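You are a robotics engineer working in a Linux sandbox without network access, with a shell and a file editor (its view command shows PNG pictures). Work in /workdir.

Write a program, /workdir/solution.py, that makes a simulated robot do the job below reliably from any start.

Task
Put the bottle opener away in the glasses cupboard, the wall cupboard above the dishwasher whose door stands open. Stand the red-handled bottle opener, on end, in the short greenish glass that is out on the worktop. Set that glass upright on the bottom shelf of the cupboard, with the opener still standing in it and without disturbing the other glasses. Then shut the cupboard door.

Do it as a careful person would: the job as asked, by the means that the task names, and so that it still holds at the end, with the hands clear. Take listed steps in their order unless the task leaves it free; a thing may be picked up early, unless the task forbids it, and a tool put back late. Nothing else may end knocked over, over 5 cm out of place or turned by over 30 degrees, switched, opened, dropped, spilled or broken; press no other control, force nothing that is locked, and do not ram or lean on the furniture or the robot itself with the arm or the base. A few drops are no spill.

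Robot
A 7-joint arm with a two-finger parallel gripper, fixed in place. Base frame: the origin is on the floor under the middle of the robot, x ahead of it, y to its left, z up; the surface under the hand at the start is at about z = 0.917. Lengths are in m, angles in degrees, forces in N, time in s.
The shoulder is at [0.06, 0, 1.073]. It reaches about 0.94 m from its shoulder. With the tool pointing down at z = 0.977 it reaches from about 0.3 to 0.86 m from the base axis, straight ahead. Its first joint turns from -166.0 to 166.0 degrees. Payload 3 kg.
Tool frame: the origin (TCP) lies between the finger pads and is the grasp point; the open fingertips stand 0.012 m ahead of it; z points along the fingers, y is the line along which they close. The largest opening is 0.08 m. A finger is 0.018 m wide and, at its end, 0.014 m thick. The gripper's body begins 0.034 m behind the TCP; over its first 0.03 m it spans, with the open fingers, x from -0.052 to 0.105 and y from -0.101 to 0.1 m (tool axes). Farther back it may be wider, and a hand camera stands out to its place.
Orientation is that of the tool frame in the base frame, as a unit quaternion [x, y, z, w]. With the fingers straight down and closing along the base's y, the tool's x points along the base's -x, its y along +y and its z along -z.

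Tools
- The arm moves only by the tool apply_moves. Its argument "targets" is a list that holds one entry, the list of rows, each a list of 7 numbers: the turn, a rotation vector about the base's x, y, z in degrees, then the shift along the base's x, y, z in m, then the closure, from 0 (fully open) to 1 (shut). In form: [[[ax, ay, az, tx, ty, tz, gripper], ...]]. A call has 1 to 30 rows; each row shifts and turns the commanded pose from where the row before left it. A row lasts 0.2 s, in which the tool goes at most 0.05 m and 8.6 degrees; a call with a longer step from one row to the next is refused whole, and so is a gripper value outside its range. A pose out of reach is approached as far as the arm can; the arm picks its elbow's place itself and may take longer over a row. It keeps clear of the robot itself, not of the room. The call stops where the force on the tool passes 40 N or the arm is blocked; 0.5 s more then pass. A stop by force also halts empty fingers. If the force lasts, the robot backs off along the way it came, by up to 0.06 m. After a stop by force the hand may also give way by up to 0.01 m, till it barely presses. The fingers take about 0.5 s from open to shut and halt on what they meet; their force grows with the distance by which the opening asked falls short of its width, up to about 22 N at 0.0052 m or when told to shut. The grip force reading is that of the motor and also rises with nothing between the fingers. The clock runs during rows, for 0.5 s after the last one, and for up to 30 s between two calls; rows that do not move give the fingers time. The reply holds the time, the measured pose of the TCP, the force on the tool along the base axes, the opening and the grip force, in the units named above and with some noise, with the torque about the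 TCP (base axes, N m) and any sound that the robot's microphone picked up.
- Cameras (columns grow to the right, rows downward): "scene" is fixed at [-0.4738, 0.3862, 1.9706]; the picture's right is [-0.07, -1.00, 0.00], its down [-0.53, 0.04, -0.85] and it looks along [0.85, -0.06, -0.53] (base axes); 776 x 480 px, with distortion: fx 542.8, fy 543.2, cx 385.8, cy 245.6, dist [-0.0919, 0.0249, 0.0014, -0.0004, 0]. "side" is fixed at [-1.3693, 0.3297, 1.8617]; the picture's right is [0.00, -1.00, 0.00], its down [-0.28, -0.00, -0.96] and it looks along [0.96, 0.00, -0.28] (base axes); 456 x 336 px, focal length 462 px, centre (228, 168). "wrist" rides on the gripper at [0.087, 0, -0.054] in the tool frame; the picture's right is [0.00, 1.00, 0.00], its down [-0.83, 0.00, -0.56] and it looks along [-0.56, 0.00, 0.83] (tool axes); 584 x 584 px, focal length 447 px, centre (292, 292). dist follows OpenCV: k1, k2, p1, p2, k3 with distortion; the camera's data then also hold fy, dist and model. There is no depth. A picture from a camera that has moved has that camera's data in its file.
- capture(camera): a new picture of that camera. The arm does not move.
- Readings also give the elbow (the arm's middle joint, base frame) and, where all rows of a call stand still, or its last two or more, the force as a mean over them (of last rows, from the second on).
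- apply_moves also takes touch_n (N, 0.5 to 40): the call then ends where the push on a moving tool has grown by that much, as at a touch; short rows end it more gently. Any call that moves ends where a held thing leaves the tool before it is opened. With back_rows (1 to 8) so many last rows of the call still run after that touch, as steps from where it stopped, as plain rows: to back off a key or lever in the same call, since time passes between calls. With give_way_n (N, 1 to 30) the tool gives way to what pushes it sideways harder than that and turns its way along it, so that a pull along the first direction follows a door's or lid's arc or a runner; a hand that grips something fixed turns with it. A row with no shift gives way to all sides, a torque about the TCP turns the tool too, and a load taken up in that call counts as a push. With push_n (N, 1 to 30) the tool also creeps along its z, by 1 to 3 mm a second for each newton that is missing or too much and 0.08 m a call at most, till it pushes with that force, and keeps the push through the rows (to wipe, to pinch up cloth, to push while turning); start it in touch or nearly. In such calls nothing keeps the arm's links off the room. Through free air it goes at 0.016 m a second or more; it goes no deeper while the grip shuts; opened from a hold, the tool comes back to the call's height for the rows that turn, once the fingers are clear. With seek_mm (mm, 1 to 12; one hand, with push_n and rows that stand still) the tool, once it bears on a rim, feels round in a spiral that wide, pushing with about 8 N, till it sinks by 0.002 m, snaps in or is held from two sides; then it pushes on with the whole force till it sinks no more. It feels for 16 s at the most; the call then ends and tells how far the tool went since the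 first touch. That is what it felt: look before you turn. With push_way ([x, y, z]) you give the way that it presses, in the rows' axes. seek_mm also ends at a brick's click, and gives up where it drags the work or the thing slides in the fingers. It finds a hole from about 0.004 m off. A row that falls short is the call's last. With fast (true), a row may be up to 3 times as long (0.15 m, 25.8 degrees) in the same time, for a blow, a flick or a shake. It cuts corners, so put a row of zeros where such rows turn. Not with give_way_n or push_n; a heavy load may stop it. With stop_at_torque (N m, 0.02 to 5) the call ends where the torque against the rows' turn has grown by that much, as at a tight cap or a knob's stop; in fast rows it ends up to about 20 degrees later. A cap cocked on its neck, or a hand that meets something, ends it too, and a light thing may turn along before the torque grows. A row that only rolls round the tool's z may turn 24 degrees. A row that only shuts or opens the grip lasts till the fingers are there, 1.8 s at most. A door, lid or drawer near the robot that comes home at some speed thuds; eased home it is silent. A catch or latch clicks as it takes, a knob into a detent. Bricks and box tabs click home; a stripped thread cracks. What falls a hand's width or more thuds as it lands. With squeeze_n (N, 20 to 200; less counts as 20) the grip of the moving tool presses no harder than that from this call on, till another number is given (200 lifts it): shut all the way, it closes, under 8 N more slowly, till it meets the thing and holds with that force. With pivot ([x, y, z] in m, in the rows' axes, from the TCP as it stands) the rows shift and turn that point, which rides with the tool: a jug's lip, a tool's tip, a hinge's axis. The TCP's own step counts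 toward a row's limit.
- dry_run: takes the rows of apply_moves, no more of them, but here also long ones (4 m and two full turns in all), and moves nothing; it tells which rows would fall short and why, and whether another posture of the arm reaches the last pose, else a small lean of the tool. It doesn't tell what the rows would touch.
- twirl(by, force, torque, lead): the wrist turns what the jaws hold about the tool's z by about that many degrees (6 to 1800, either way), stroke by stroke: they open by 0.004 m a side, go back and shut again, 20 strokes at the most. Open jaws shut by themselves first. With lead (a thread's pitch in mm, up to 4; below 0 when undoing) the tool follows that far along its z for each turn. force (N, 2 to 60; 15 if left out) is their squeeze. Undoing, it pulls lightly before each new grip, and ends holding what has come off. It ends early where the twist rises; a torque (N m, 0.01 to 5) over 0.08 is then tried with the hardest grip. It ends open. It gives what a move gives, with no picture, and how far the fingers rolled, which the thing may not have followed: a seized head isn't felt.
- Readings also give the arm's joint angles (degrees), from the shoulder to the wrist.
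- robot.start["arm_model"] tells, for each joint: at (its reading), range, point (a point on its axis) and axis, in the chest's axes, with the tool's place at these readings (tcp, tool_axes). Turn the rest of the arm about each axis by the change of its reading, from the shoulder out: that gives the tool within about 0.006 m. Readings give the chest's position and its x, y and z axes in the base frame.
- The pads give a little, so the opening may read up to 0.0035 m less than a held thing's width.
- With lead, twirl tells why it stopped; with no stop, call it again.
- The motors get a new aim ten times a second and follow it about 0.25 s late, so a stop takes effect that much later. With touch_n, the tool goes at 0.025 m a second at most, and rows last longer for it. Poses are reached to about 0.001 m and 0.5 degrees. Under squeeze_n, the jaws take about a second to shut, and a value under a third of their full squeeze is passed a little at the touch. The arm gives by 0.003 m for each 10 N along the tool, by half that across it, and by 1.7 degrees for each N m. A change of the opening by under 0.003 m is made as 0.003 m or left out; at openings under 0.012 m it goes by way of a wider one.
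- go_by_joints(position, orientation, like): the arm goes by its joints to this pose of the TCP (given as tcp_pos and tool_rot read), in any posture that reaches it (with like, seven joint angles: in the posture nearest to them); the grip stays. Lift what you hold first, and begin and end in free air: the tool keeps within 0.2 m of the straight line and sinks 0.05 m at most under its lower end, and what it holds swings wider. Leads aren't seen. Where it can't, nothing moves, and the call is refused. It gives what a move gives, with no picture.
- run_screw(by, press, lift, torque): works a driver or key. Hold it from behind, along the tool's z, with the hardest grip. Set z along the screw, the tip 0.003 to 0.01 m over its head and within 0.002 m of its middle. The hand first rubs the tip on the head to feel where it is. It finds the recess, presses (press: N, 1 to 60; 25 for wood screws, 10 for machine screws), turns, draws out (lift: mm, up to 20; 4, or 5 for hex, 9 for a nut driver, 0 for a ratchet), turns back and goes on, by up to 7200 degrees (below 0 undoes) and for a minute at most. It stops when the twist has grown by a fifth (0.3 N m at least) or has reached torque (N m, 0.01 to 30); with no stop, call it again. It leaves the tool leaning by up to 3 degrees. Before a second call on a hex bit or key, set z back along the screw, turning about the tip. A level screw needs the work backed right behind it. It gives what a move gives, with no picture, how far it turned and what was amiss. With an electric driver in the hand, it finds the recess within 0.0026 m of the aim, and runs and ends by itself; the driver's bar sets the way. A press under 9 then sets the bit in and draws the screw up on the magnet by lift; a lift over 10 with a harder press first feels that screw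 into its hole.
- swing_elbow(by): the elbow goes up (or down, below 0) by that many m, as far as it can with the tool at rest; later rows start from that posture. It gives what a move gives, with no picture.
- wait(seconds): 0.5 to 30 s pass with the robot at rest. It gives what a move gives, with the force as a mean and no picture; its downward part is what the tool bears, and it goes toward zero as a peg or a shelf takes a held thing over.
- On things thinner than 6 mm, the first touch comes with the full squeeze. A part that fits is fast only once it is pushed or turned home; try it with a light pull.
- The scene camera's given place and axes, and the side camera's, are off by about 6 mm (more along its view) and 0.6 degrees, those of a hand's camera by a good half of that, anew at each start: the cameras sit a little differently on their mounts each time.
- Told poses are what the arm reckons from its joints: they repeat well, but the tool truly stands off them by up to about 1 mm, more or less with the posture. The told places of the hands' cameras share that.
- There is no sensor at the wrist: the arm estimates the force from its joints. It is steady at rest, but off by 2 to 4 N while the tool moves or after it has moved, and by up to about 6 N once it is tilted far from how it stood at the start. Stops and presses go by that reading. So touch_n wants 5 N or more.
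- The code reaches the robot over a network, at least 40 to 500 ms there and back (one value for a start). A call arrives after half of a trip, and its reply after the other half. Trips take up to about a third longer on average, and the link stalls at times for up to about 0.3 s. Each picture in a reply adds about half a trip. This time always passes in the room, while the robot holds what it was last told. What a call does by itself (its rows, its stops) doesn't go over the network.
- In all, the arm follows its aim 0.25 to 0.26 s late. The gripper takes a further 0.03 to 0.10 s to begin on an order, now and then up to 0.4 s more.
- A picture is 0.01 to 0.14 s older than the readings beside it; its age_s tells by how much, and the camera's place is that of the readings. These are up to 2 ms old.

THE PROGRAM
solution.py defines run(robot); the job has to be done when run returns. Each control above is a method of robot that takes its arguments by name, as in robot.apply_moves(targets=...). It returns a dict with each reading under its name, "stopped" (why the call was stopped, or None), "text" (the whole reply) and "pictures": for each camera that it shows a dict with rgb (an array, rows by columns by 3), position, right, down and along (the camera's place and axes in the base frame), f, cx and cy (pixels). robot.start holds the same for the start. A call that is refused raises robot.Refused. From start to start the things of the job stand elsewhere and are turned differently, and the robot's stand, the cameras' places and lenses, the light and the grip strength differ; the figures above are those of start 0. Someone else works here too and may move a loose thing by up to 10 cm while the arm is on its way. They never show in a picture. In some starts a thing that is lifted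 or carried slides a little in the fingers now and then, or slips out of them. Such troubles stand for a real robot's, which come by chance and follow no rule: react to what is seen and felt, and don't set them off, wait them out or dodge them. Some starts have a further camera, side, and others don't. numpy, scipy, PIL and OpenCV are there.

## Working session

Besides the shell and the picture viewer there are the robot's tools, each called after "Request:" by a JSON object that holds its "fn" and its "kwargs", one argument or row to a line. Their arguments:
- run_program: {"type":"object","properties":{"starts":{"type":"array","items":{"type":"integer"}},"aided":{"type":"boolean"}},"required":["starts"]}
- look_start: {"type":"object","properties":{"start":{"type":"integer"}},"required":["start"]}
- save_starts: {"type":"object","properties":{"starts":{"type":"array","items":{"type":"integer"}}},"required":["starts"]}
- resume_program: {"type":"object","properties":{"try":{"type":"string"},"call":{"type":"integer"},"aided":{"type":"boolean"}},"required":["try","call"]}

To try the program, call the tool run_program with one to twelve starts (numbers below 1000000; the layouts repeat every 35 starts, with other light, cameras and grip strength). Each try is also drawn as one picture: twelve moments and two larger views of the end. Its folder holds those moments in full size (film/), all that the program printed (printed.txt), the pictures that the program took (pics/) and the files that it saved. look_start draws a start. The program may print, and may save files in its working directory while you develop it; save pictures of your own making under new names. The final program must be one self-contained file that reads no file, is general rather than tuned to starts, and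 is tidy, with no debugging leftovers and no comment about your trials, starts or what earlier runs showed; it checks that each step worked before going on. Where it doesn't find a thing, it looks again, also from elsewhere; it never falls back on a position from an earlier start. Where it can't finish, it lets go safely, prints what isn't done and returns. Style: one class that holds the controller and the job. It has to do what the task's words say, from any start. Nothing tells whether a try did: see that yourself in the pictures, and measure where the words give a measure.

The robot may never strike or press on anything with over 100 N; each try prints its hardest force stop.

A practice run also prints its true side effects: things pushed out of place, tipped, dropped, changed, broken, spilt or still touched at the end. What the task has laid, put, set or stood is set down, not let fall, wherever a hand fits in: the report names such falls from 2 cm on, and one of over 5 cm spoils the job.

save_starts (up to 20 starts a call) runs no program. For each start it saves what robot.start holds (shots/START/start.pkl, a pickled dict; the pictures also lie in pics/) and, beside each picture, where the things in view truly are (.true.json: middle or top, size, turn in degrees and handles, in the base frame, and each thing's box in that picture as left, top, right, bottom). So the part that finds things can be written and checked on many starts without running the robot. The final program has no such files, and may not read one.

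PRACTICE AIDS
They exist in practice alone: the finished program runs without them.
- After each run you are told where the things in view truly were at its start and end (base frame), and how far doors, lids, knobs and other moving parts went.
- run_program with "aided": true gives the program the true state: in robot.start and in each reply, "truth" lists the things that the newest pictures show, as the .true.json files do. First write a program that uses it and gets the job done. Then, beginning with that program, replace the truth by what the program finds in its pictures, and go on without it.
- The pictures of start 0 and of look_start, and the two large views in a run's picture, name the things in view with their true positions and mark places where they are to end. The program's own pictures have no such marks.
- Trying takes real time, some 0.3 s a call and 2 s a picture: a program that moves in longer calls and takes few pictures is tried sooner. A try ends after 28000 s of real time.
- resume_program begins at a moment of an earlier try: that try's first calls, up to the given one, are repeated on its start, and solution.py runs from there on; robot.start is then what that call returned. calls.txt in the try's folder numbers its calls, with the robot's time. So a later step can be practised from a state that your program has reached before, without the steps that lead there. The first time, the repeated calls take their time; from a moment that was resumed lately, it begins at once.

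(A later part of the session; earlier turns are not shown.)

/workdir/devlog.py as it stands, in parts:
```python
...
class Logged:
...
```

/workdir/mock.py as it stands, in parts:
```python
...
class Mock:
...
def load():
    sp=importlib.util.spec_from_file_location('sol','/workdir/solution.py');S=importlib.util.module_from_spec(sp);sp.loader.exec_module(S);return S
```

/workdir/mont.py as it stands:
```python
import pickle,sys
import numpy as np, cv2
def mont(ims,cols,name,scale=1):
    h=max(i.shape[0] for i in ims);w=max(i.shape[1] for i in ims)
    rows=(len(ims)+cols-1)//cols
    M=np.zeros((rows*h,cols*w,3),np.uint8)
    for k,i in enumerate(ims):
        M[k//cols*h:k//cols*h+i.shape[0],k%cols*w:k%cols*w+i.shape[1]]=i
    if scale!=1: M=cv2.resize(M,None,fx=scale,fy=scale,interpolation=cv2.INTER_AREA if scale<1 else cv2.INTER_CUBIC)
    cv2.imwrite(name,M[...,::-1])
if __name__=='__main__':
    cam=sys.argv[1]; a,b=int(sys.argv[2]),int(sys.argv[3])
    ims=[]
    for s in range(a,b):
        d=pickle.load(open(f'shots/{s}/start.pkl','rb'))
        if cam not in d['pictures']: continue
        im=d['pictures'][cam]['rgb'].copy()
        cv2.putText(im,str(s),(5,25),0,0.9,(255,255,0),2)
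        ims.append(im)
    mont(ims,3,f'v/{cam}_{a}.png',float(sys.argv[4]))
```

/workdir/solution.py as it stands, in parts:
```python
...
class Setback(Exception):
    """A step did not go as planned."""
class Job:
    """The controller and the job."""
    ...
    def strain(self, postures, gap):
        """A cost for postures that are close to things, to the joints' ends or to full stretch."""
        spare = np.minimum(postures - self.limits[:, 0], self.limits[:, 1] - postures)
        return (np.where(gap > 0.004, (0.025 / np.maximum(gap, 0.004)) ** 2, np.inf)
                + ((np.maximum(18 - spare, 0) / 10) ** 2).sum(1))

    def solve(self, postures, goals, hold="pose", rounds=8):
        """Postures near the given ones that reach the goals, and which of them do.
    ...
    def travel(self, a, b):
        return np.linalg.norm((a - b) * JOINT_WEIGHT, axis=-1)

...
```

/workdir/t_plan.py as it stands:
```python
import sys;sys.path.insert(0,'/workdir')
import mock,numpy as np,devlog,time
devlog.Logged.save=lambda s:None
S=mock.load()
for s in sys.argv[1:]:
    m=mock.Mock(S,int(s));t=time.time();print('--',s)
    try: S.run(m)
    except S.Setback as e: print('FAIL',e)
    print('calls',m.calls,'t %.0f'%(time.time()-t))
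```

```bash
cd /workdir
cat > showlog.py <<'E'
import pickle,sys,cv2,numpy as np
from mont import mont
def pics(run):
    L=pickle.load(open(f'{run}/log.pkl','rb'));out=[]
    for n,name,a,r in L:
        if name=='capture': out.append((n,list(r['pictures'].values())[0]))
    return out
if __name__=='__main__':
    run=sys.argv[1];sel=[int(x) for x in sys.argv[4:]]
    ims=[]
    for n,p in pics(run):
        if sel and n not in sel: continue
        im=p['rgb'].copy();cv2.putText(im,str(n),(5,30),0,1,(255,255,0),2);ims.append(im)
    mont(ims,int(sys.argv[2]),'v/log.png',float(sys.argv[3]))
E
python3 showlog.py runs/006_start9 3 0.9 2 9 11 13 20 27 32 34 37; cp v/log.png v/a.png; python3 showlog.py runs/006_start9 3 0.9 39 41 43 45 47 49 51 62 67; cp v/log.png v/b.png;  python3 showlog.py runs/006_start9 3 0.9 69 71 73 75 85 93 105 109 111
```

```text
(no output)
```

View /workdir/v/a.png

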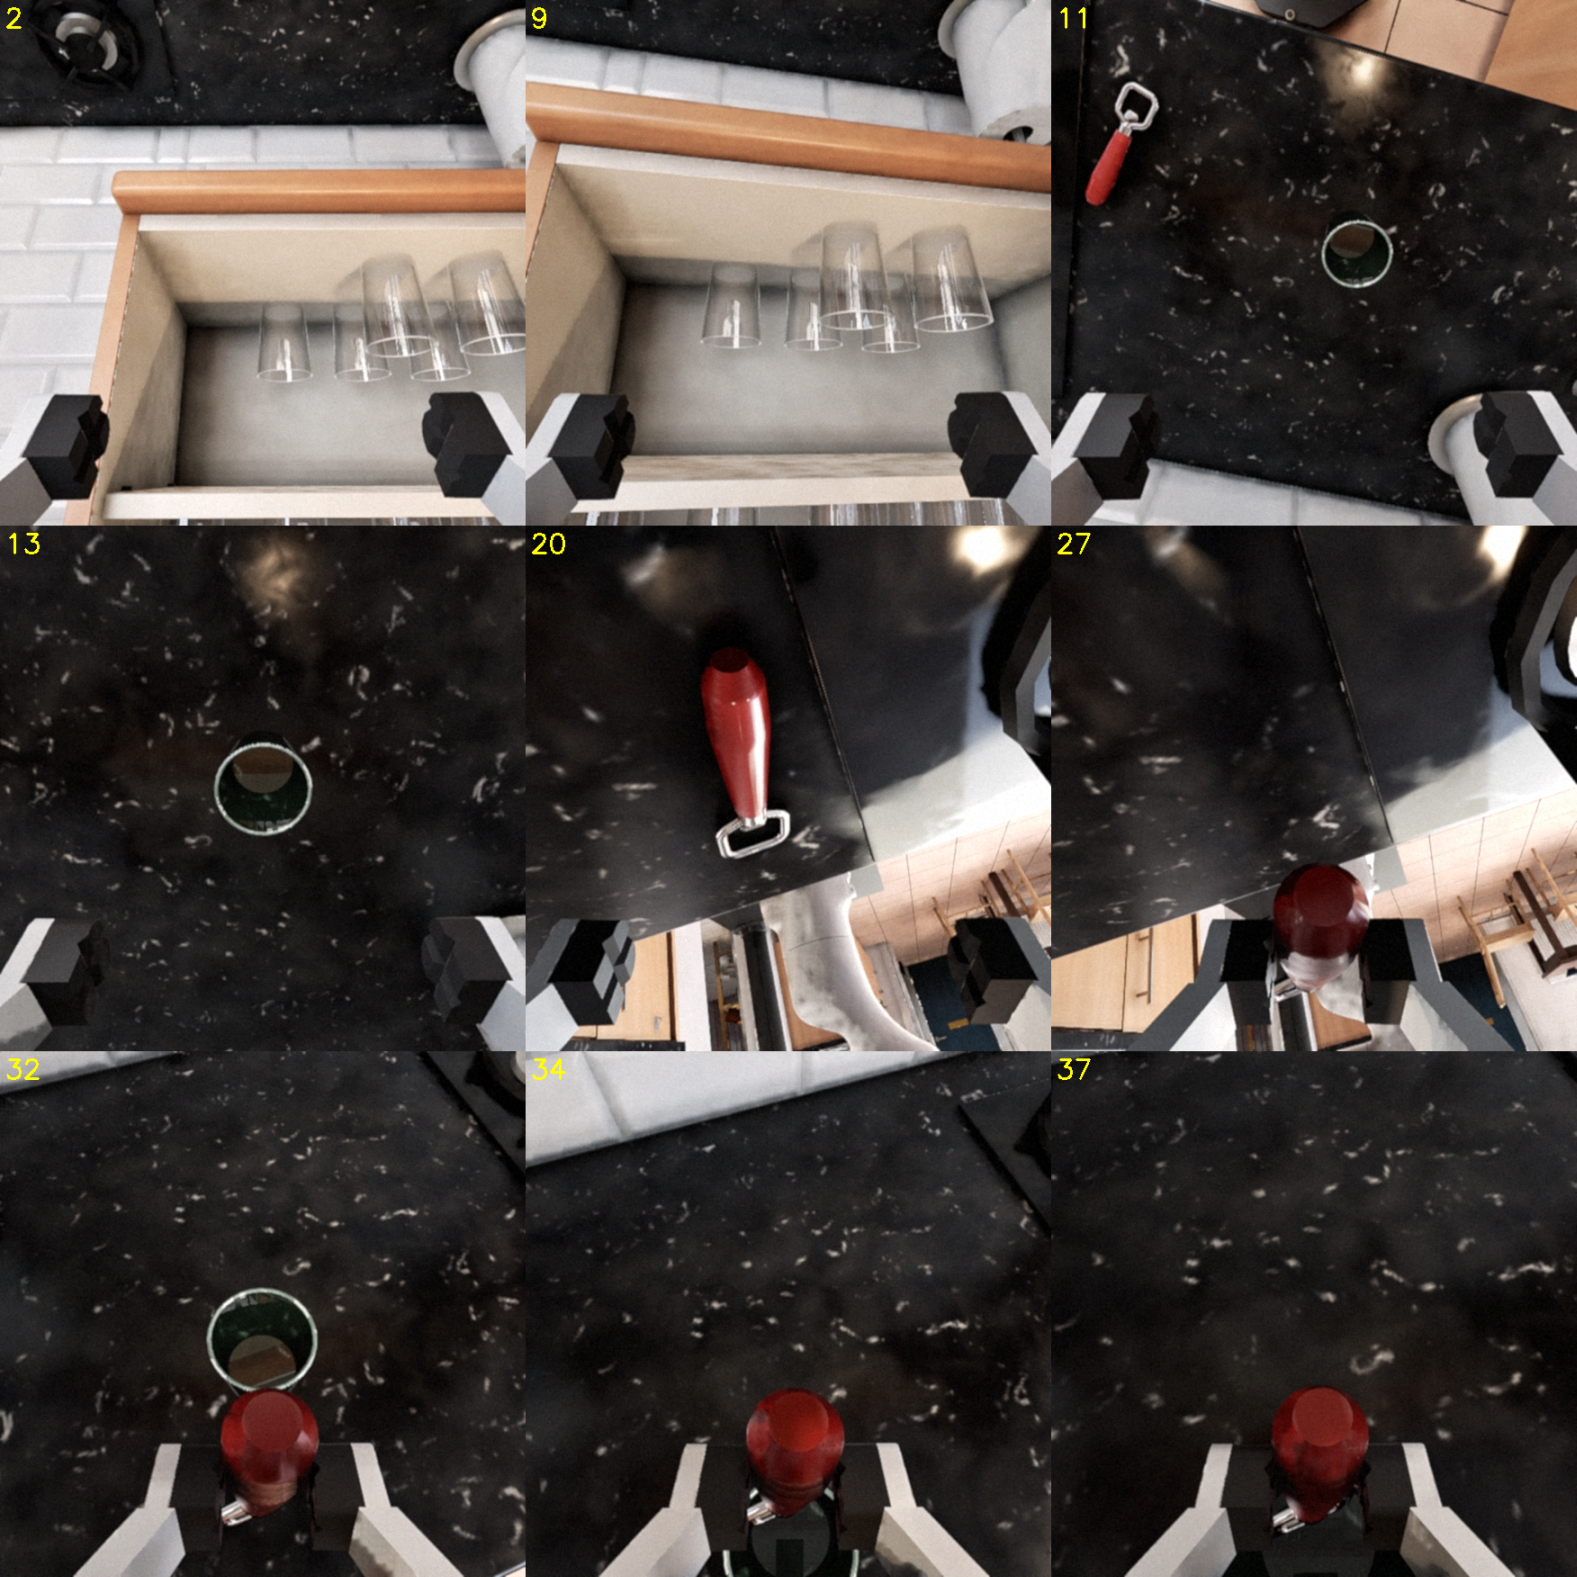

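View /workdir/v/b.png

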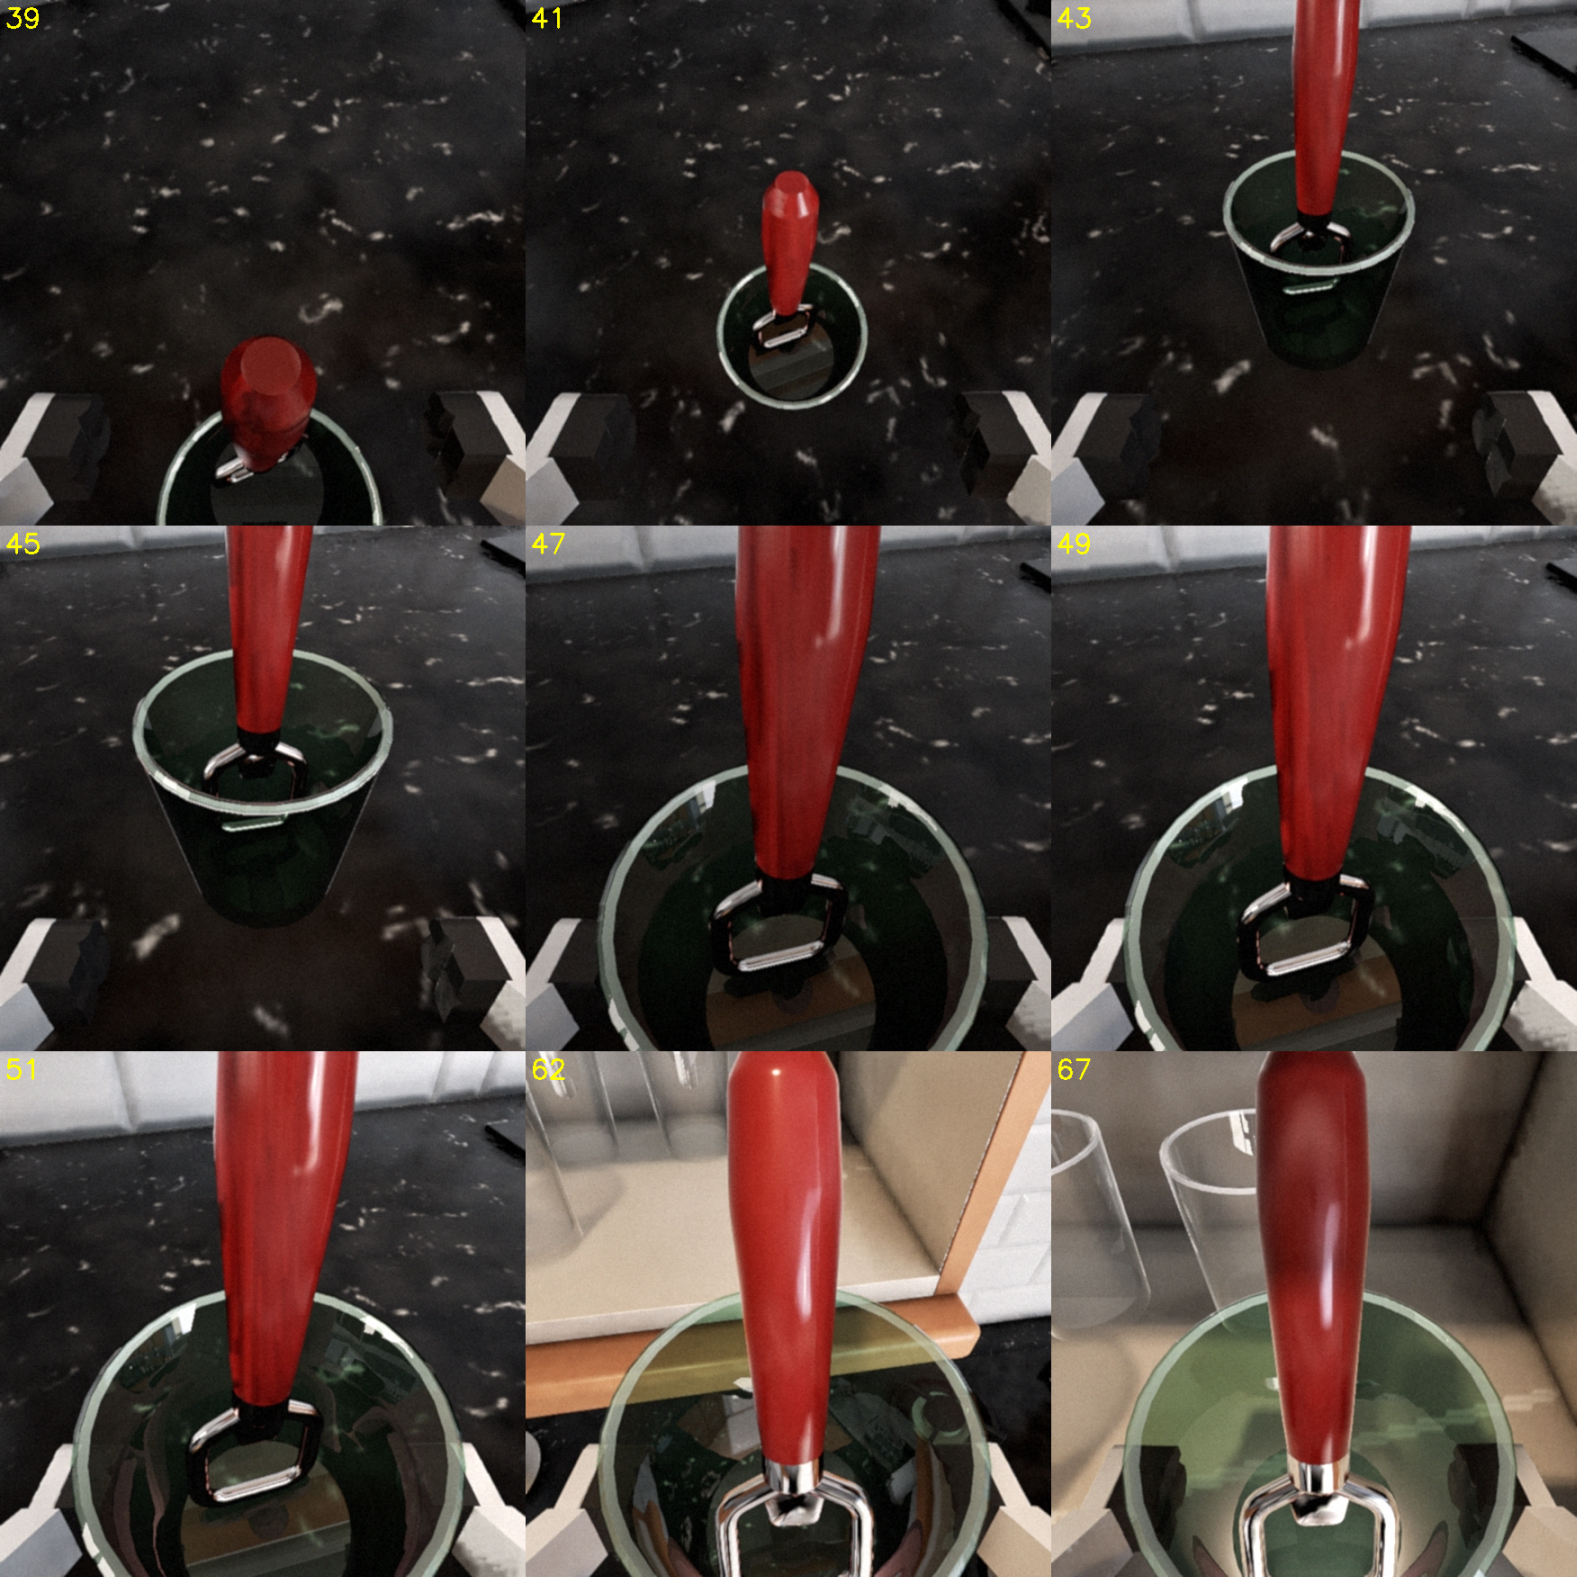

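View /workdir/v/log.png

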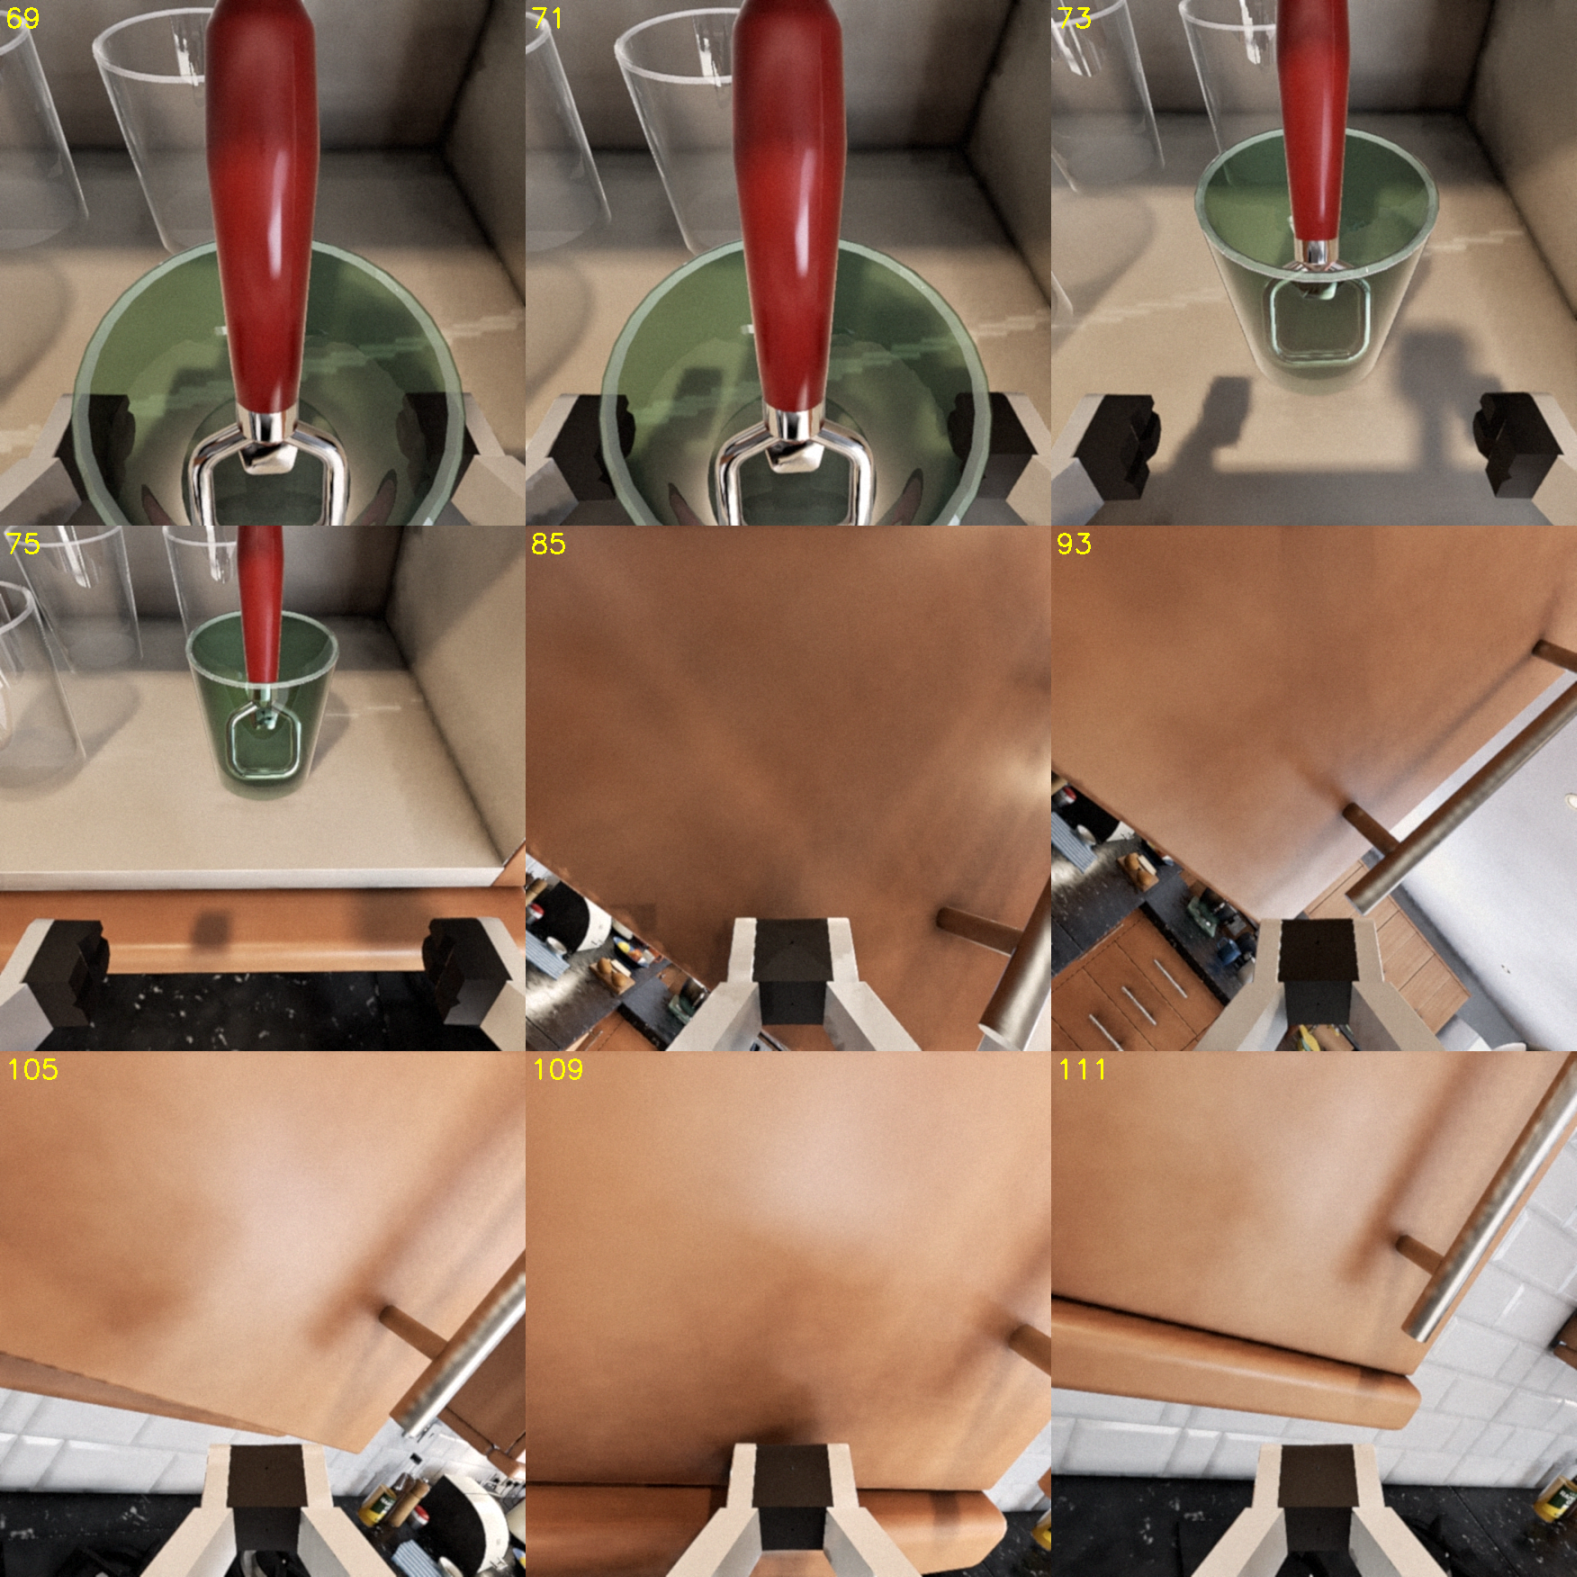

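```bash
cd /workdir; export OMP_NUM_THREADS=1 OPENBLAS_NUM_THREADS=1; (python3 t_plan.py $(seq 0 17) > v/p1.txt 2>&1 &  python3 t_plan.py $(seq 18 34) > v/p2.txt 2>&1; wait); cat v/p1.txt v/p2.txt | grep -v "touch\|call .*apply\|^real" | cut -c1-150 | grep -v "^drift" | awk '/^--/{printf "\n%s ",$2} /^carry/{printf "| c %s x %s y %s az %s p %s g %s ",$2,$3,$4,$5,$6,$7} /^door/{printf "| d %s %s %s ",$2,$3,$4} /FAIL|MOCK/{printf "%s ",$0} /^calls/{printf "%s",$0}'; python3 truth.py | head -35 | cut -c1-140
```

```text
0 | c 17.7 x 0.092 y -0.45 az 0.0 p 14.0 g -5.0 | c 17.4 x 0.092 y -0.45 az 0.0 p 14.0 g -6.0 | d 8.6 0.47 1.362 calls 69 t 10
1 | c 16.8 x 0.092 y -0.45 az 0.0 p 14.0 g -17.0 | c 16.7 x 0.092 y -0.45 az 0.0 p 14.0 g -28.0 | d 8.7 0.47 1.362 calls 69 t 9
2 | c 19.2 x 0.092 y -0.45 az 0.0 p 14.0 g -2.0 | c 18.5 x 0.092 y -0.45 az 0.0 p 14.0 g -6.0 | d 8.2 0.47 1.362 calls 71 t 9
3 | c 20.0 x 0.092 y -0.45 az 0.0 p 14.0 g -5.0 | c 20.0 x 0.092 y -0.45 az 0.0 p 14.0 g -6.0 | d 9.0 0.47 1.362 calls 69 t 9
4 | c 16.6 x 0.092 y -0.45 az 0.0 p 14.0 g -15.0 | c 16.6 x 0.092 y -0.45 az 0.0 p 14.0 g -18.0 | d 8.4 0.47 1.362 calls 69 t 9
5 | c 17.5 x 0.092 y -0.45 az 0.0 p 14.0 g -14.0 | c 19.0 x 0.092 y -0.45 az 0.0 p 14.0 g -52.0 | d 12.1 0.47 1.362 calls 66 t 9
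6 | c 18.8 x 0.092 y -0.45 az 0.0 p 14.0 g -8.0 | c 19.7 x 0.092 y -0.45 az 0.0 p 14.0 g -12.0 | d 7.4 0.47 1.362 calls 77 t 10
7 FAIL the arm finds no way through calls 10 t 1
8 | c 18.5 x 0.092 y -0.45 az 0.0 p 14.0 g -17.0 | c 14.6 x 0.092 y -0.45 az 0.0 p 20.0 g -24.0 | d 8.9 0.47 1.362 calls 77 t 12
9 | c 18.6 x 0.092 y -0.45 az 0.0 p 14.0 g -19.0 | c 19.8 x 0.092 y -0.45 az 0.0 p 14.0 g -14.0 | d 8.8 0.47 1.362 calls 70 t 9
10 | c 18.9 x 0.092 y -0.45 az 0.0 p 14.0 g -23.0 | c 19.3 x 0.092 y -0.45 az 0.0 p 14.0 g -17.0 | d 6.4 0.47 1.385 calls 71 t 10
11 | c 18.2 x 0.092 y -0.45 az 0.0 p 14.0 g -36.0 | c 17.7 x 0.092 y -0.45 az 0.0 p 14.0 g -32.0 | d 8.3 0.47 1.362 calls 75 t 9
12 FAIL the arm finds no way through calls 9 t 2
13 | c 17.6 x 0.092 y -0.45 az 0.0 p 14.0 g -14.0 | c 17.8 x 0.092 y -0.45 az 0.0 p 14.0 g -9.0 | d 7.8 0.47 1.385 calls 68 t 8
14 | c 18.9 x 0.092 y -0.45 az 0.0 p 14.0 g -12.0 | c 18.6 x 0.092 y -0.45 az 0.0 p 14.0 g -15.0 | d 9.6 0.47 1.362 calls 70 t 9
15 | c 17.7 x 0.092 y -0.45 az 0.0 p 14.0 g -6.0 | c 17.4 x 0.092 y -0.45 az 0.0 p 14.0 g -5.0 | d 8.4 0.47 1.362 calls 73 t 9
16 | c 18.7 x 0.092 y -0.45 az 0.0 p 14.0 g 4.0 | c 18.7 x 0.092 y -0.45 az 0.0 p 14.0 g 3.0 | d 8.0 0.47 1.362 calls 70 t 9
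17 | c 21.4 x 0.082 y -0.44 az 0.0 p 14.0 g -31.0 | c 19.2 x 0.092 y -0.45 az 0.0 p 14.0 g -28.0 | d 12.3 0.47 1.362 calls 74 t 9
18 | c 17.5 x 0.092 y -0.45 az 0.0 p 14.0 g -30.0 | c 17.5 x 0.092 y -0.45 az 0.0 p 14.0 g -29.0 | d 7.4 0.47 1.362 calls 67 t 9
19 | c 17.3 x 0.092 y -0.45 az 0.0 p 14.0 g 6.0 | c 17.1 x 0.092 y -0.45 az 0.0 p 14.0 g 2.0 | d 9.3 0.47 1.362 calls 71 t 10
20 | c 18.5 x 0.092 y -0.45 az 0.0 p 14.0 g -27.0 FAIL the arm cannot reach the opener calls 10 t 4
21 | c 20.0 x 0.092 y -0.45 az 0.0 p 14.0 g 12.0 FAIL the arm cannot reach the opener calls 8 t 3
22 | c 17.8 x 0.092 y -0.45 az 0.0 p 14.0 g 6.0 | c 17.2 x 0.092 y -0.45 az 0.0 p 14.0 g 6.0 | d 10.3 0.47 1.362 calls 70 t 10
23 | c 18.9 x 0.092 y -0.45 az 0.0 p 14.0 g -16.0 | c 19.4 x 0.092 y -0.45 az 0.0 p 14.0 g -16.0 | d 8.5 0.47 1.362 calls 77 t 11
24 | c 18.8 x 0.092 y -0.45 az 0.0 p 14.0 g -11.0 | c 28.8 x 0.092 y -0.45 az 0.0 p 14.0 g 8.0 | d 7.5 0.47 1.362 calls 75 t 9
25 | c 18.1 x 0.092 y -0.45 az 0.0 p 14.0 g 3.0 | c 18.0 x 0.092 y -0.45 az 0.0 p 14.0 g -11.0 | d 7.6 0.47 1.362 calls 72 t 9
26 | c 19.6 x 0.092 y -0.45 az 0.0 p 14.0 g -22.0 FAIL the arm cannot reach the opener calls 8 t 3
27 | c 19.6 x 0.092 y -0.45 az 0.0 p 14.0 g -5.0 | c 19.9 x 0.092 y -0.45 az 0.0 p 14.0 g -5.0 | d 9.5 0.47 1.362 calls 70 t 9
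28 | c 18.1 x 0.092 y -0.45 az 0.0 p 14.0 g 3.0 | c 18.2 x 0.092 y -0.45 az 0.0 p 14.0 g -11.0 | d 8.7 0.47 1.362 calls 71 t 10
29 | c 17.1 x 0.092 y -0.45 az 0.0 p 14.0 g -19.0 | c 17.3 x 0.092 y -0.45 az 0.0 p 14.0 g -15.0 | d 8.5 0.47 1.362 calls 75 t 10
30 | c 19.1 x 0.092 y -0.45 az 0.0 p 14.0 g -15.0 | c 17.9 x 0.092 y -0.45 az 0.0 p 14.0 g -22.0 | d 8.5 0.47 1.362 calls 70 t 9
31 | c 18.4 x 0.092 y -0.45 az 0.0 p 14.0 g -25.0 | c 18.1 x 0.092 y -0.45 az 0.0 p 14.0 g -26.0 | d 8.2 0.47 1.362 calls 81 t 9
32 | c 18.8 x 0.092 y -0.45 az 0.0 p 14.0 g -9.0 | c 18.5 x 0.092 y -0.45 az 0.0 p 14.0 g -10.0 | d 9.0 0.47 1.362 calls 72 t 9
33 | c 18.8 x 0.092 y -0.45 az 0.0 p 14.0 g -1.0 | c 18.9 x 0.092 y -0.45 az 0.0 p 14.0 g -0.0 | d 9.1 0.47 1.362 calls 67 t 9
34 | c 24.2 x 0.082 y -0.45 az 0.0 p 14.0 g -48.0 | c 24.4 x 0.082 y -0.45 az 0.0 p 14.0 g -50.0 | d 8.6 0.47 1.362 calls 71 t 8 0    0 base [-0.533 -0.753] tcp [ 0.023 -0.885] O [-0.070 -0.479]  153 G [-0.030 -0.316] r 0.49 0.62 rshelf 0.69 [-10  -6  -4  90   0  95 -
 1  -45 base [-0.633 -0.803] tcp [-0.174 -0.460] O [ 0.098 -0.590]    0 G [-0.130 -0.429] r 0.71 0.57 rshelf 0.80 [-4 -6 -5 90 -1 95 -9]
 2    0 base [-0.533 -0.653] tcp [-0.086 -0.593] O [-0.224 -0.536]  -32 G [ 0.023 -0.184] r 0.28 0.68 rshelf 0.64 [  1 -27   6 111   3  96  
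 3    0 base [-0.783 -0.503] tcp [-0.223 -0.388] O [-0.049 -0.488]   42 G [-0.029 -0.136] r 0.67 0.79 rshelf 0.85 [ 8 -6  4 90  0 95 13]
 4  -45 base [-0.583 -0.903] tcp [-0.195 -0.481] O [-0.071 -0.260] -166 G [-0.021 -0.430] r 0.76 0.67 rshelf 0.81 [ 1 -6  2 90  0 95  2]
 5  -45 base [-0.533 -0.653] tcp [-0.108 -0.270] O [-0.234 -0.486]  -25 G [-0.231 -0.285] r 0.29 0.42 rshelf 0.65 [ 1 -6 -4 90  0 95 -3]
 6  -90 base [-0.533 -0.753] tcp [-0.602 -0.185] O [ 0.079 -0.533]    9 G [ 0.095 -0.253] r 0.63 0.77 rshelf 0.72 [ 7 -6  1 90  0 95  8]
 7    0 base [-0.883 -0.503] tcp [-0.319 -0.407] O [-0.161 -0.517]   22 G [-0.198 -0.213] r 0.66 0.69 rshelf 0.95 [ 9 -6  2 90  0 95 11]
 8  -45 base [-0.583 -0.703] tcp [-0.103 -0.391] O [ 0.100 -0.482]  133 G [ 0.052 -0.344] r 0.66 0.67 rshelf 0.71 [ -8  -6  -4  90   0  95 -
 9    0 base [-0.683 -0.503] tcp [-0.123 -0.388] O [-0.131 -0.574]  164 G [-0.099 -0.297] r 0.50 0.56 rshelf 0.75 [ 8 -6  4 90  0 95 13]
10  -45 base [-0.683 -0.602] tcp [-0.159 -0.381] O [ 0.111 -0.487]   65 G [ 0.016 -0.322] r 0.76 0.70 rshelf 0.78 [-21  -6  -3  90   0  95 -
11  -45 base [-0.683 -0.602] tcp [-0.159 -0.383] O [ 0.032 -0.465] -157 G [-0.161 -0.395] r 0.68 0.51 rshelf 0.78 [-20  -6  -4  90   0  95 -
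12    0 base [-0.633 -0.453] tcp [-0.063 -0.397] O [-0.128 -0.551]  125 G [-0.067 -0.375] r 0.46 0.51 rshelf 0.70 [ 6 -6  0 90  0 95  6]
13    0 base [-0.633 -0.753] tcp [-0.064 -0.689] O [-0.082 -0.567]  -11 G [-0.009 -0.310] r 0.53 0.72 rshelf 0.78 [ 6 -6  1 90  0 95  7]
14  -45 base [-0.583 -0.703] tcp [-0.122 -0.364] O [ 0.113 -0.465] -168 G [ 0.059 -0.237] r 0.68 0.73 rshelf 0.71 [-4 -6 -5 90 -1 95 -9]
15  -45 base [-0.583 -0.703] tcp [-0.144 -0.335] O [-0.083 -0.493]  129 G [-0.122 -0.240] r 0.49 0.59 rshelf 0.71 [-2 -6 -3 90  0 95 -5]
16  -45 base [-0.533 -0.653] tcp [-0.121 -0.255] O [-0.182 -0.438] -133 G [-0.081 -0.124] r 0.35 0.64 rshelf 0.65 [ 3 -6 -4 90  0 95 -1]
17  -45 base [-0.583 -0.603] tcp [-0.376 -0.335] O [-0.041 -0.447]  -78 G [ 0.122 -0.307] r 0.51 0.71 rshelf 0.68 [ 10 -45  -1 124   0 102  
18  -45 base [-0.583 -0.703] tcp [-0.125 -0.360] O [ 0.076 -0.407]   17 G [-0.242 -0.397] r 0.67 0.40 rshelf 0.71 [-4 -6 -5 90  0 95 -9]
19    0 base [-0.533 -0.753] tcp [ 0.034 -0.834] O [-0.041 -0.426] -151 G [-0.195 -0.254] r 0.54 0.57 rshelf 0.69 [-4 -6 -5 90  0 95 -9]
20  -45 base [-0.583 -0.703] tcp [-0.329 -0.330] O [-0.082 -0.543]   60 G [ 0.070 -0.435] r 0.47 0.65 rshelf 0.71 [  6 -27   4 111   2  96  
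21  -45 base [-0.633 -0.753] tcp [-0.173 -0.413] O [ 0.122 -0.540]  144 G [ 0.014 -0.157] r 0.73 0.82 rshelf 0.78 [-4 -6 -5 90  0 95 -9]
22  -45 base [-0.583 -0.703] tcp [-0.152 -0.325] O [ 0.018 -0.486]  124 G [-0.229 -0.235] r 0.59 0.53 rshelf 0.71 [ 0 -6 -4 90  0 95 -4]
23  -45 base [-0.583 -0.703] tcp [-0.139 -0.340] O [-0.211 -0.523]  -22 G [ 0.051 -0.211] r 0.36 0.74 rshelf 0.71 [-2 -6 -4 90  0 95 -6]
24    0 base [-0.633 -0.653] tcp [-0.060 -0.632] O [-0.178 -0.408]  -66 G [ 0.063 -0.266] r 0.46 0.74 rshelf 0.74 [ 0 -6  3 90  0 95  2]
25  -90 base [-0.533 -0.753] tcp [-0.660 -0.196] O [-0.106 -0.546]   33 G [-0.106 -0.216] r 0.45 0.64 rshelf 0.72 [14 -6  1 90  0 95 14]
26    0 base [-0.683 -0.503] tcp [-0.124 -0.379] O [-0.187 -0.424]  179 G [-0.098 -0.330] r 0.44 0.55 rshelf 0.75 [13 -6  1 90  0 95 14]
27    0 base [-0.783 -0.503] tcp [-0.223 -0.619] O [-0.182 -0.386]  -38 G [-0.064 -0.121] r 0.55 0.76 rshelf 0.85 [ -8  -6  -4  90   0  95 -
28  -45 base [-0.583 -0.703] tcp [-0.151 -0.327] O [-0.007 -0.386]  154 G [-0.107 -0.211] r 0.60 0.62 rshelf 0.71 [-2 -6 -2 90  0 95 -4]
29  -45 base [-0.583 -0.803] tcp [-0.137 -0.444] O [ 0.100 -0.571]  -12 G [ 0.026 -0.374] r 0.67 0.69 rshelf 0.75 [-3 -6 -4 90  0 95 -7]
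30  -45 base [-0.633 -0.653] tcp [-0.148 -0.351] O [-0.237 -0.329]  -95 G [ 0.025 -0.337] r 0.45 0.67 rshelf 0.74 [-10  -6  -5  90   0  95 -
31  -45 base [-0.683 -0.602] tcp [-0.167 -0.362] O [ 0.076 -0.395]  157 G [-0.185 -0.349] r 0.74 0.50 rshelf 0.78 [-18  -6  -4  90   0  95 -
32    0 base [-0.533 -0.653] tcp [-0.086 -0.593] O [-0.021 -0.476]   59 G [ 0.031 -0.188] r 0.49 0.69 rshelf 0.64 [  2 -27   5 111   2  96  
33    0 base [-0.633 -0.553] tcp [-0.060 -0.562] O [-0.141 -0.353]  -42 G [-0.090 -0.190] r 0.48 0.60 rshelf 0.71 [ 0 -6  0 90  0 95 -1]
34    0 base [-0.833 -0.553] tcp [-0.275 -0.677] O [-0.129 -0.266]  175 G [-0.101 -0.504] r 0.71 0.67 rshelf 0.91 [ -9  -6  -5  90   0  95 -
```

```bash
cd /workdir; export OMP_NUM_THREADS=1 OPENBLAS_NUM_THREADS=1
cat > /tmp/dbg.py <<'E'
import sys;sys.path.insert(0,'/workdir')
import mock,numpy as np,devlog,time
devlog.Logged.save=lambda s:None
S=mock.load()
src=open('/workdir/solution.py').read()
def trace(self, postures, which, cost, stations, hold, count=900):
        paths, drift = postures[:, None], np.zeros_like(postures)
        print('start alive',len(cost),np.isfinite(cost).sum())
        for poses, gap in stations:
            alive = np.argsort(cost)[:np.isfinite(cost).sum()]
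            if not len(alive): break
            pick = alive[(self.rng.random(count) ** 2 * len(alive)).astype(int)]
            paths, which, cost = paths[pick], which[pick], cost[pick]
            drift = 0.7 * drift[pick] + self.rng.normal(0, 4.5, (count, 7)) / S.JOINT_WEIGHT
            postures, reached = self.solve(paths[:, -1] + drift, poses[which], hold)
            step = self.travel(postures, paths[:, -1]);g=gap(postures)
            cost = cost + self.strain(postures, g) / 2 + (step / 25) ** 2
            cost[~reached | (step > 40)] = np.inf
            print(poses[which[0],:3,3],'reached',reached.sum(),'step',(step<40).sum(),'gap',(g>.004).sum(),g.max().round(3),'alive',np.isfinite(cost).sum(),postures[cost.argmin()].round())
            paths = np.concatenate([paths, postures[:, None]], 1)
        raise S.Setback('x')
S.Job.trace=trace
for s in sys.argv[1:]:
    m=mock.Mock(S,int(s));print('--',s)
    try: S.run(m)
    except S.Setback as e: print('FAIL',e)
E
python3 /tmp/dbg.py 7 12
```

```text
-- 7
start alive 0 0
FAIL x
-- 12
start alive 2376 1006
[ 0.0088 -0.4601  1.4435] reached 897 step 898 gap 823 0.058 alive 819 [   9.  -17.   -9.  118.  -10.    3. -172.]
[-0.0271 -0.4408  1.4419] reached 888 step 900 gap 898 0.081 alive 886 [   8.  -26.   -8.  126.  -11.    4. -172.]
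[-0.0727 -0.45    1.4403] reached 896 step 900 gap 890 0.101 alive 887 [  17.  -36.  -15.  133.  -16.    7. -172.]
[-0.1256 -0.4666  1.4419] reached 898 step 900 gap 843 0.126 alive 841 [  17.  -46.  -14.  139.  -17.   10. -173.]
[-0.1245 -0.45    1.3687] reached 898 step 900 gap 877 0.093 alive 875 [  17.  -47.  -17.  150.  -17.    0. -176.]
[-0.1246 -0.45    1.297 ] reached 899 step 900 gap 887 0.089 alive 886 [  19.  -44.  -24.  158.  -28.  -11. -171.]
[-0.1248 -0.45    1.2253] reached 842 step 899 gap 900 0.101 alive 841 [  49.  -54.  -63.  151.  -90.   -7. -142.]
[-0.1249 -0.45    1.1537] reached 154 step 900 gap 900 0.102 alive 154 [  59.  -57.  -80.  151.  -98.  -12. -149.]
[-0.125 -0.45   1.082] reached 699 step 900 gap 847 0.074 alive 676 [  67.  -65.  -95.  151. -107.  -11. -156.]
[-0.1134 -0.435   1.065 ] reached 878 step 900 gap 898 0.075 alive 876 [  72.  -68.  -99.  150. -103.  -10. -164.]
[-0.1018 -0.42    1.048 ] reached 876 step 900 gap 888 0.078 alive 865 [  76.  -71. -102.  149.  -99.   -9. -172.]
[-0.0902 -0.405   1.031 ] reached 887 step 900 gap 757 0.08 alive 744 [  80.  -74. -105.  149.  -89.   -8. -184.]
[-0.0786 -0.39    1.014 ] reached 890 step 900 gap 635 0.063 alive 631 [  85.  -76. -107.  147.  -85.   -7. -191.]
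[-0.067 -0.375  0.997] reached 897 step 900 gap 0 0.003 alive 0 [  88.  -81. -109.  143.  -91.   -4. -189.]
FAIL x
```

```bash
cd /workdir; export OMP_NUM_THREADS=1 OPENBLAS_NUM_THREADS=1; python3 - <<'E'
import pickle,numpy as np,cv2
from mont import mont
L=pickle.load(open('runs/006_start9/log.pkl','rb'))
r=[x for x in L if x[0]==106][0][3]; print({k:v for k,v in r.items() if k not in('truth','text')}); 
r=[x for x in L if x[0]==13][0][3]; print(r.keys()); print({k:v for k,v in r['pictures']['wrist'].items() if k!='rgb'}); print([t for t in r['truth'] if 'glass' in t['name'] or 'opener' in t['name']][:2])
ims=[]
for s in range(0,24):
    im=pickle.load(open(f'shots/{s}/start.pkl','rb'))['pictures']['wrist']['rgb']
    ims.append(np.hstack([im[420:584,0:130],im[420:584,454:584]]))
mont(ims,4,'v/a.png',1.5)
E
```

```text
{'stopped': None, 'time': 120.1, 'tcp_pos': [0.6255, 0.0361, 1.3616], 'tool_rot': [0.626, 0.053, 0.72, 0.296], 'force': [-3.0, -2.3, -3.1], 'ft_torque': [-0.09, -0.52, 0.28], 'width': 0.0, 'finger_force': 30.3, 'joint angles': [38.9, -26.7, -26.0, 129.4, -137.0, 44.7, -81.0], 'elbow': [0.024, -0.076, 1.389], 'chest position': [0.0, 0.0, 1.0731], 'chest axes': [[1.0, 0.0, 0.0], [0.0, 1.0, 0.0], [0.0, 0.0, 1.0]], 'heard': 'click', 'pictures': {}}
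dict_keys(['stopped', 'text', 'taken', 'truth', 'pictures'])
{'position': array([0.4825, 0.2053, 1.2706]), 'right': array([7.e-04, 1.e+00, 9.e-04]), 'down': array([ 0.9406, -0.001 ,  0.3398]), 'along': array([ 3.398e-01,  6.000e-04, -9.406e-01]), 'f': 447.1, 'cx': 292.0, 'cy': 292.0, 'age_s': 0.027}
[{'name': 'bottle opener', 'centre': [0.552, -0.071, 0.922], 'size': [0.14, 0.041, 0.023], 'yaw': 164.0, 'tilt': 0, 'foot_top_z': [0.91, 0.933], 'handles': [[0.582, -0.08, 0.921]]}, {'name': 'green glass', 'centre': [0.584, 0.206, 0.95], 'size': [0.072, 0.07, 0.08], 'yaw': 139.0, 'tilt': 0, 'foot_top_z': [0.91, 0.99]}]
```

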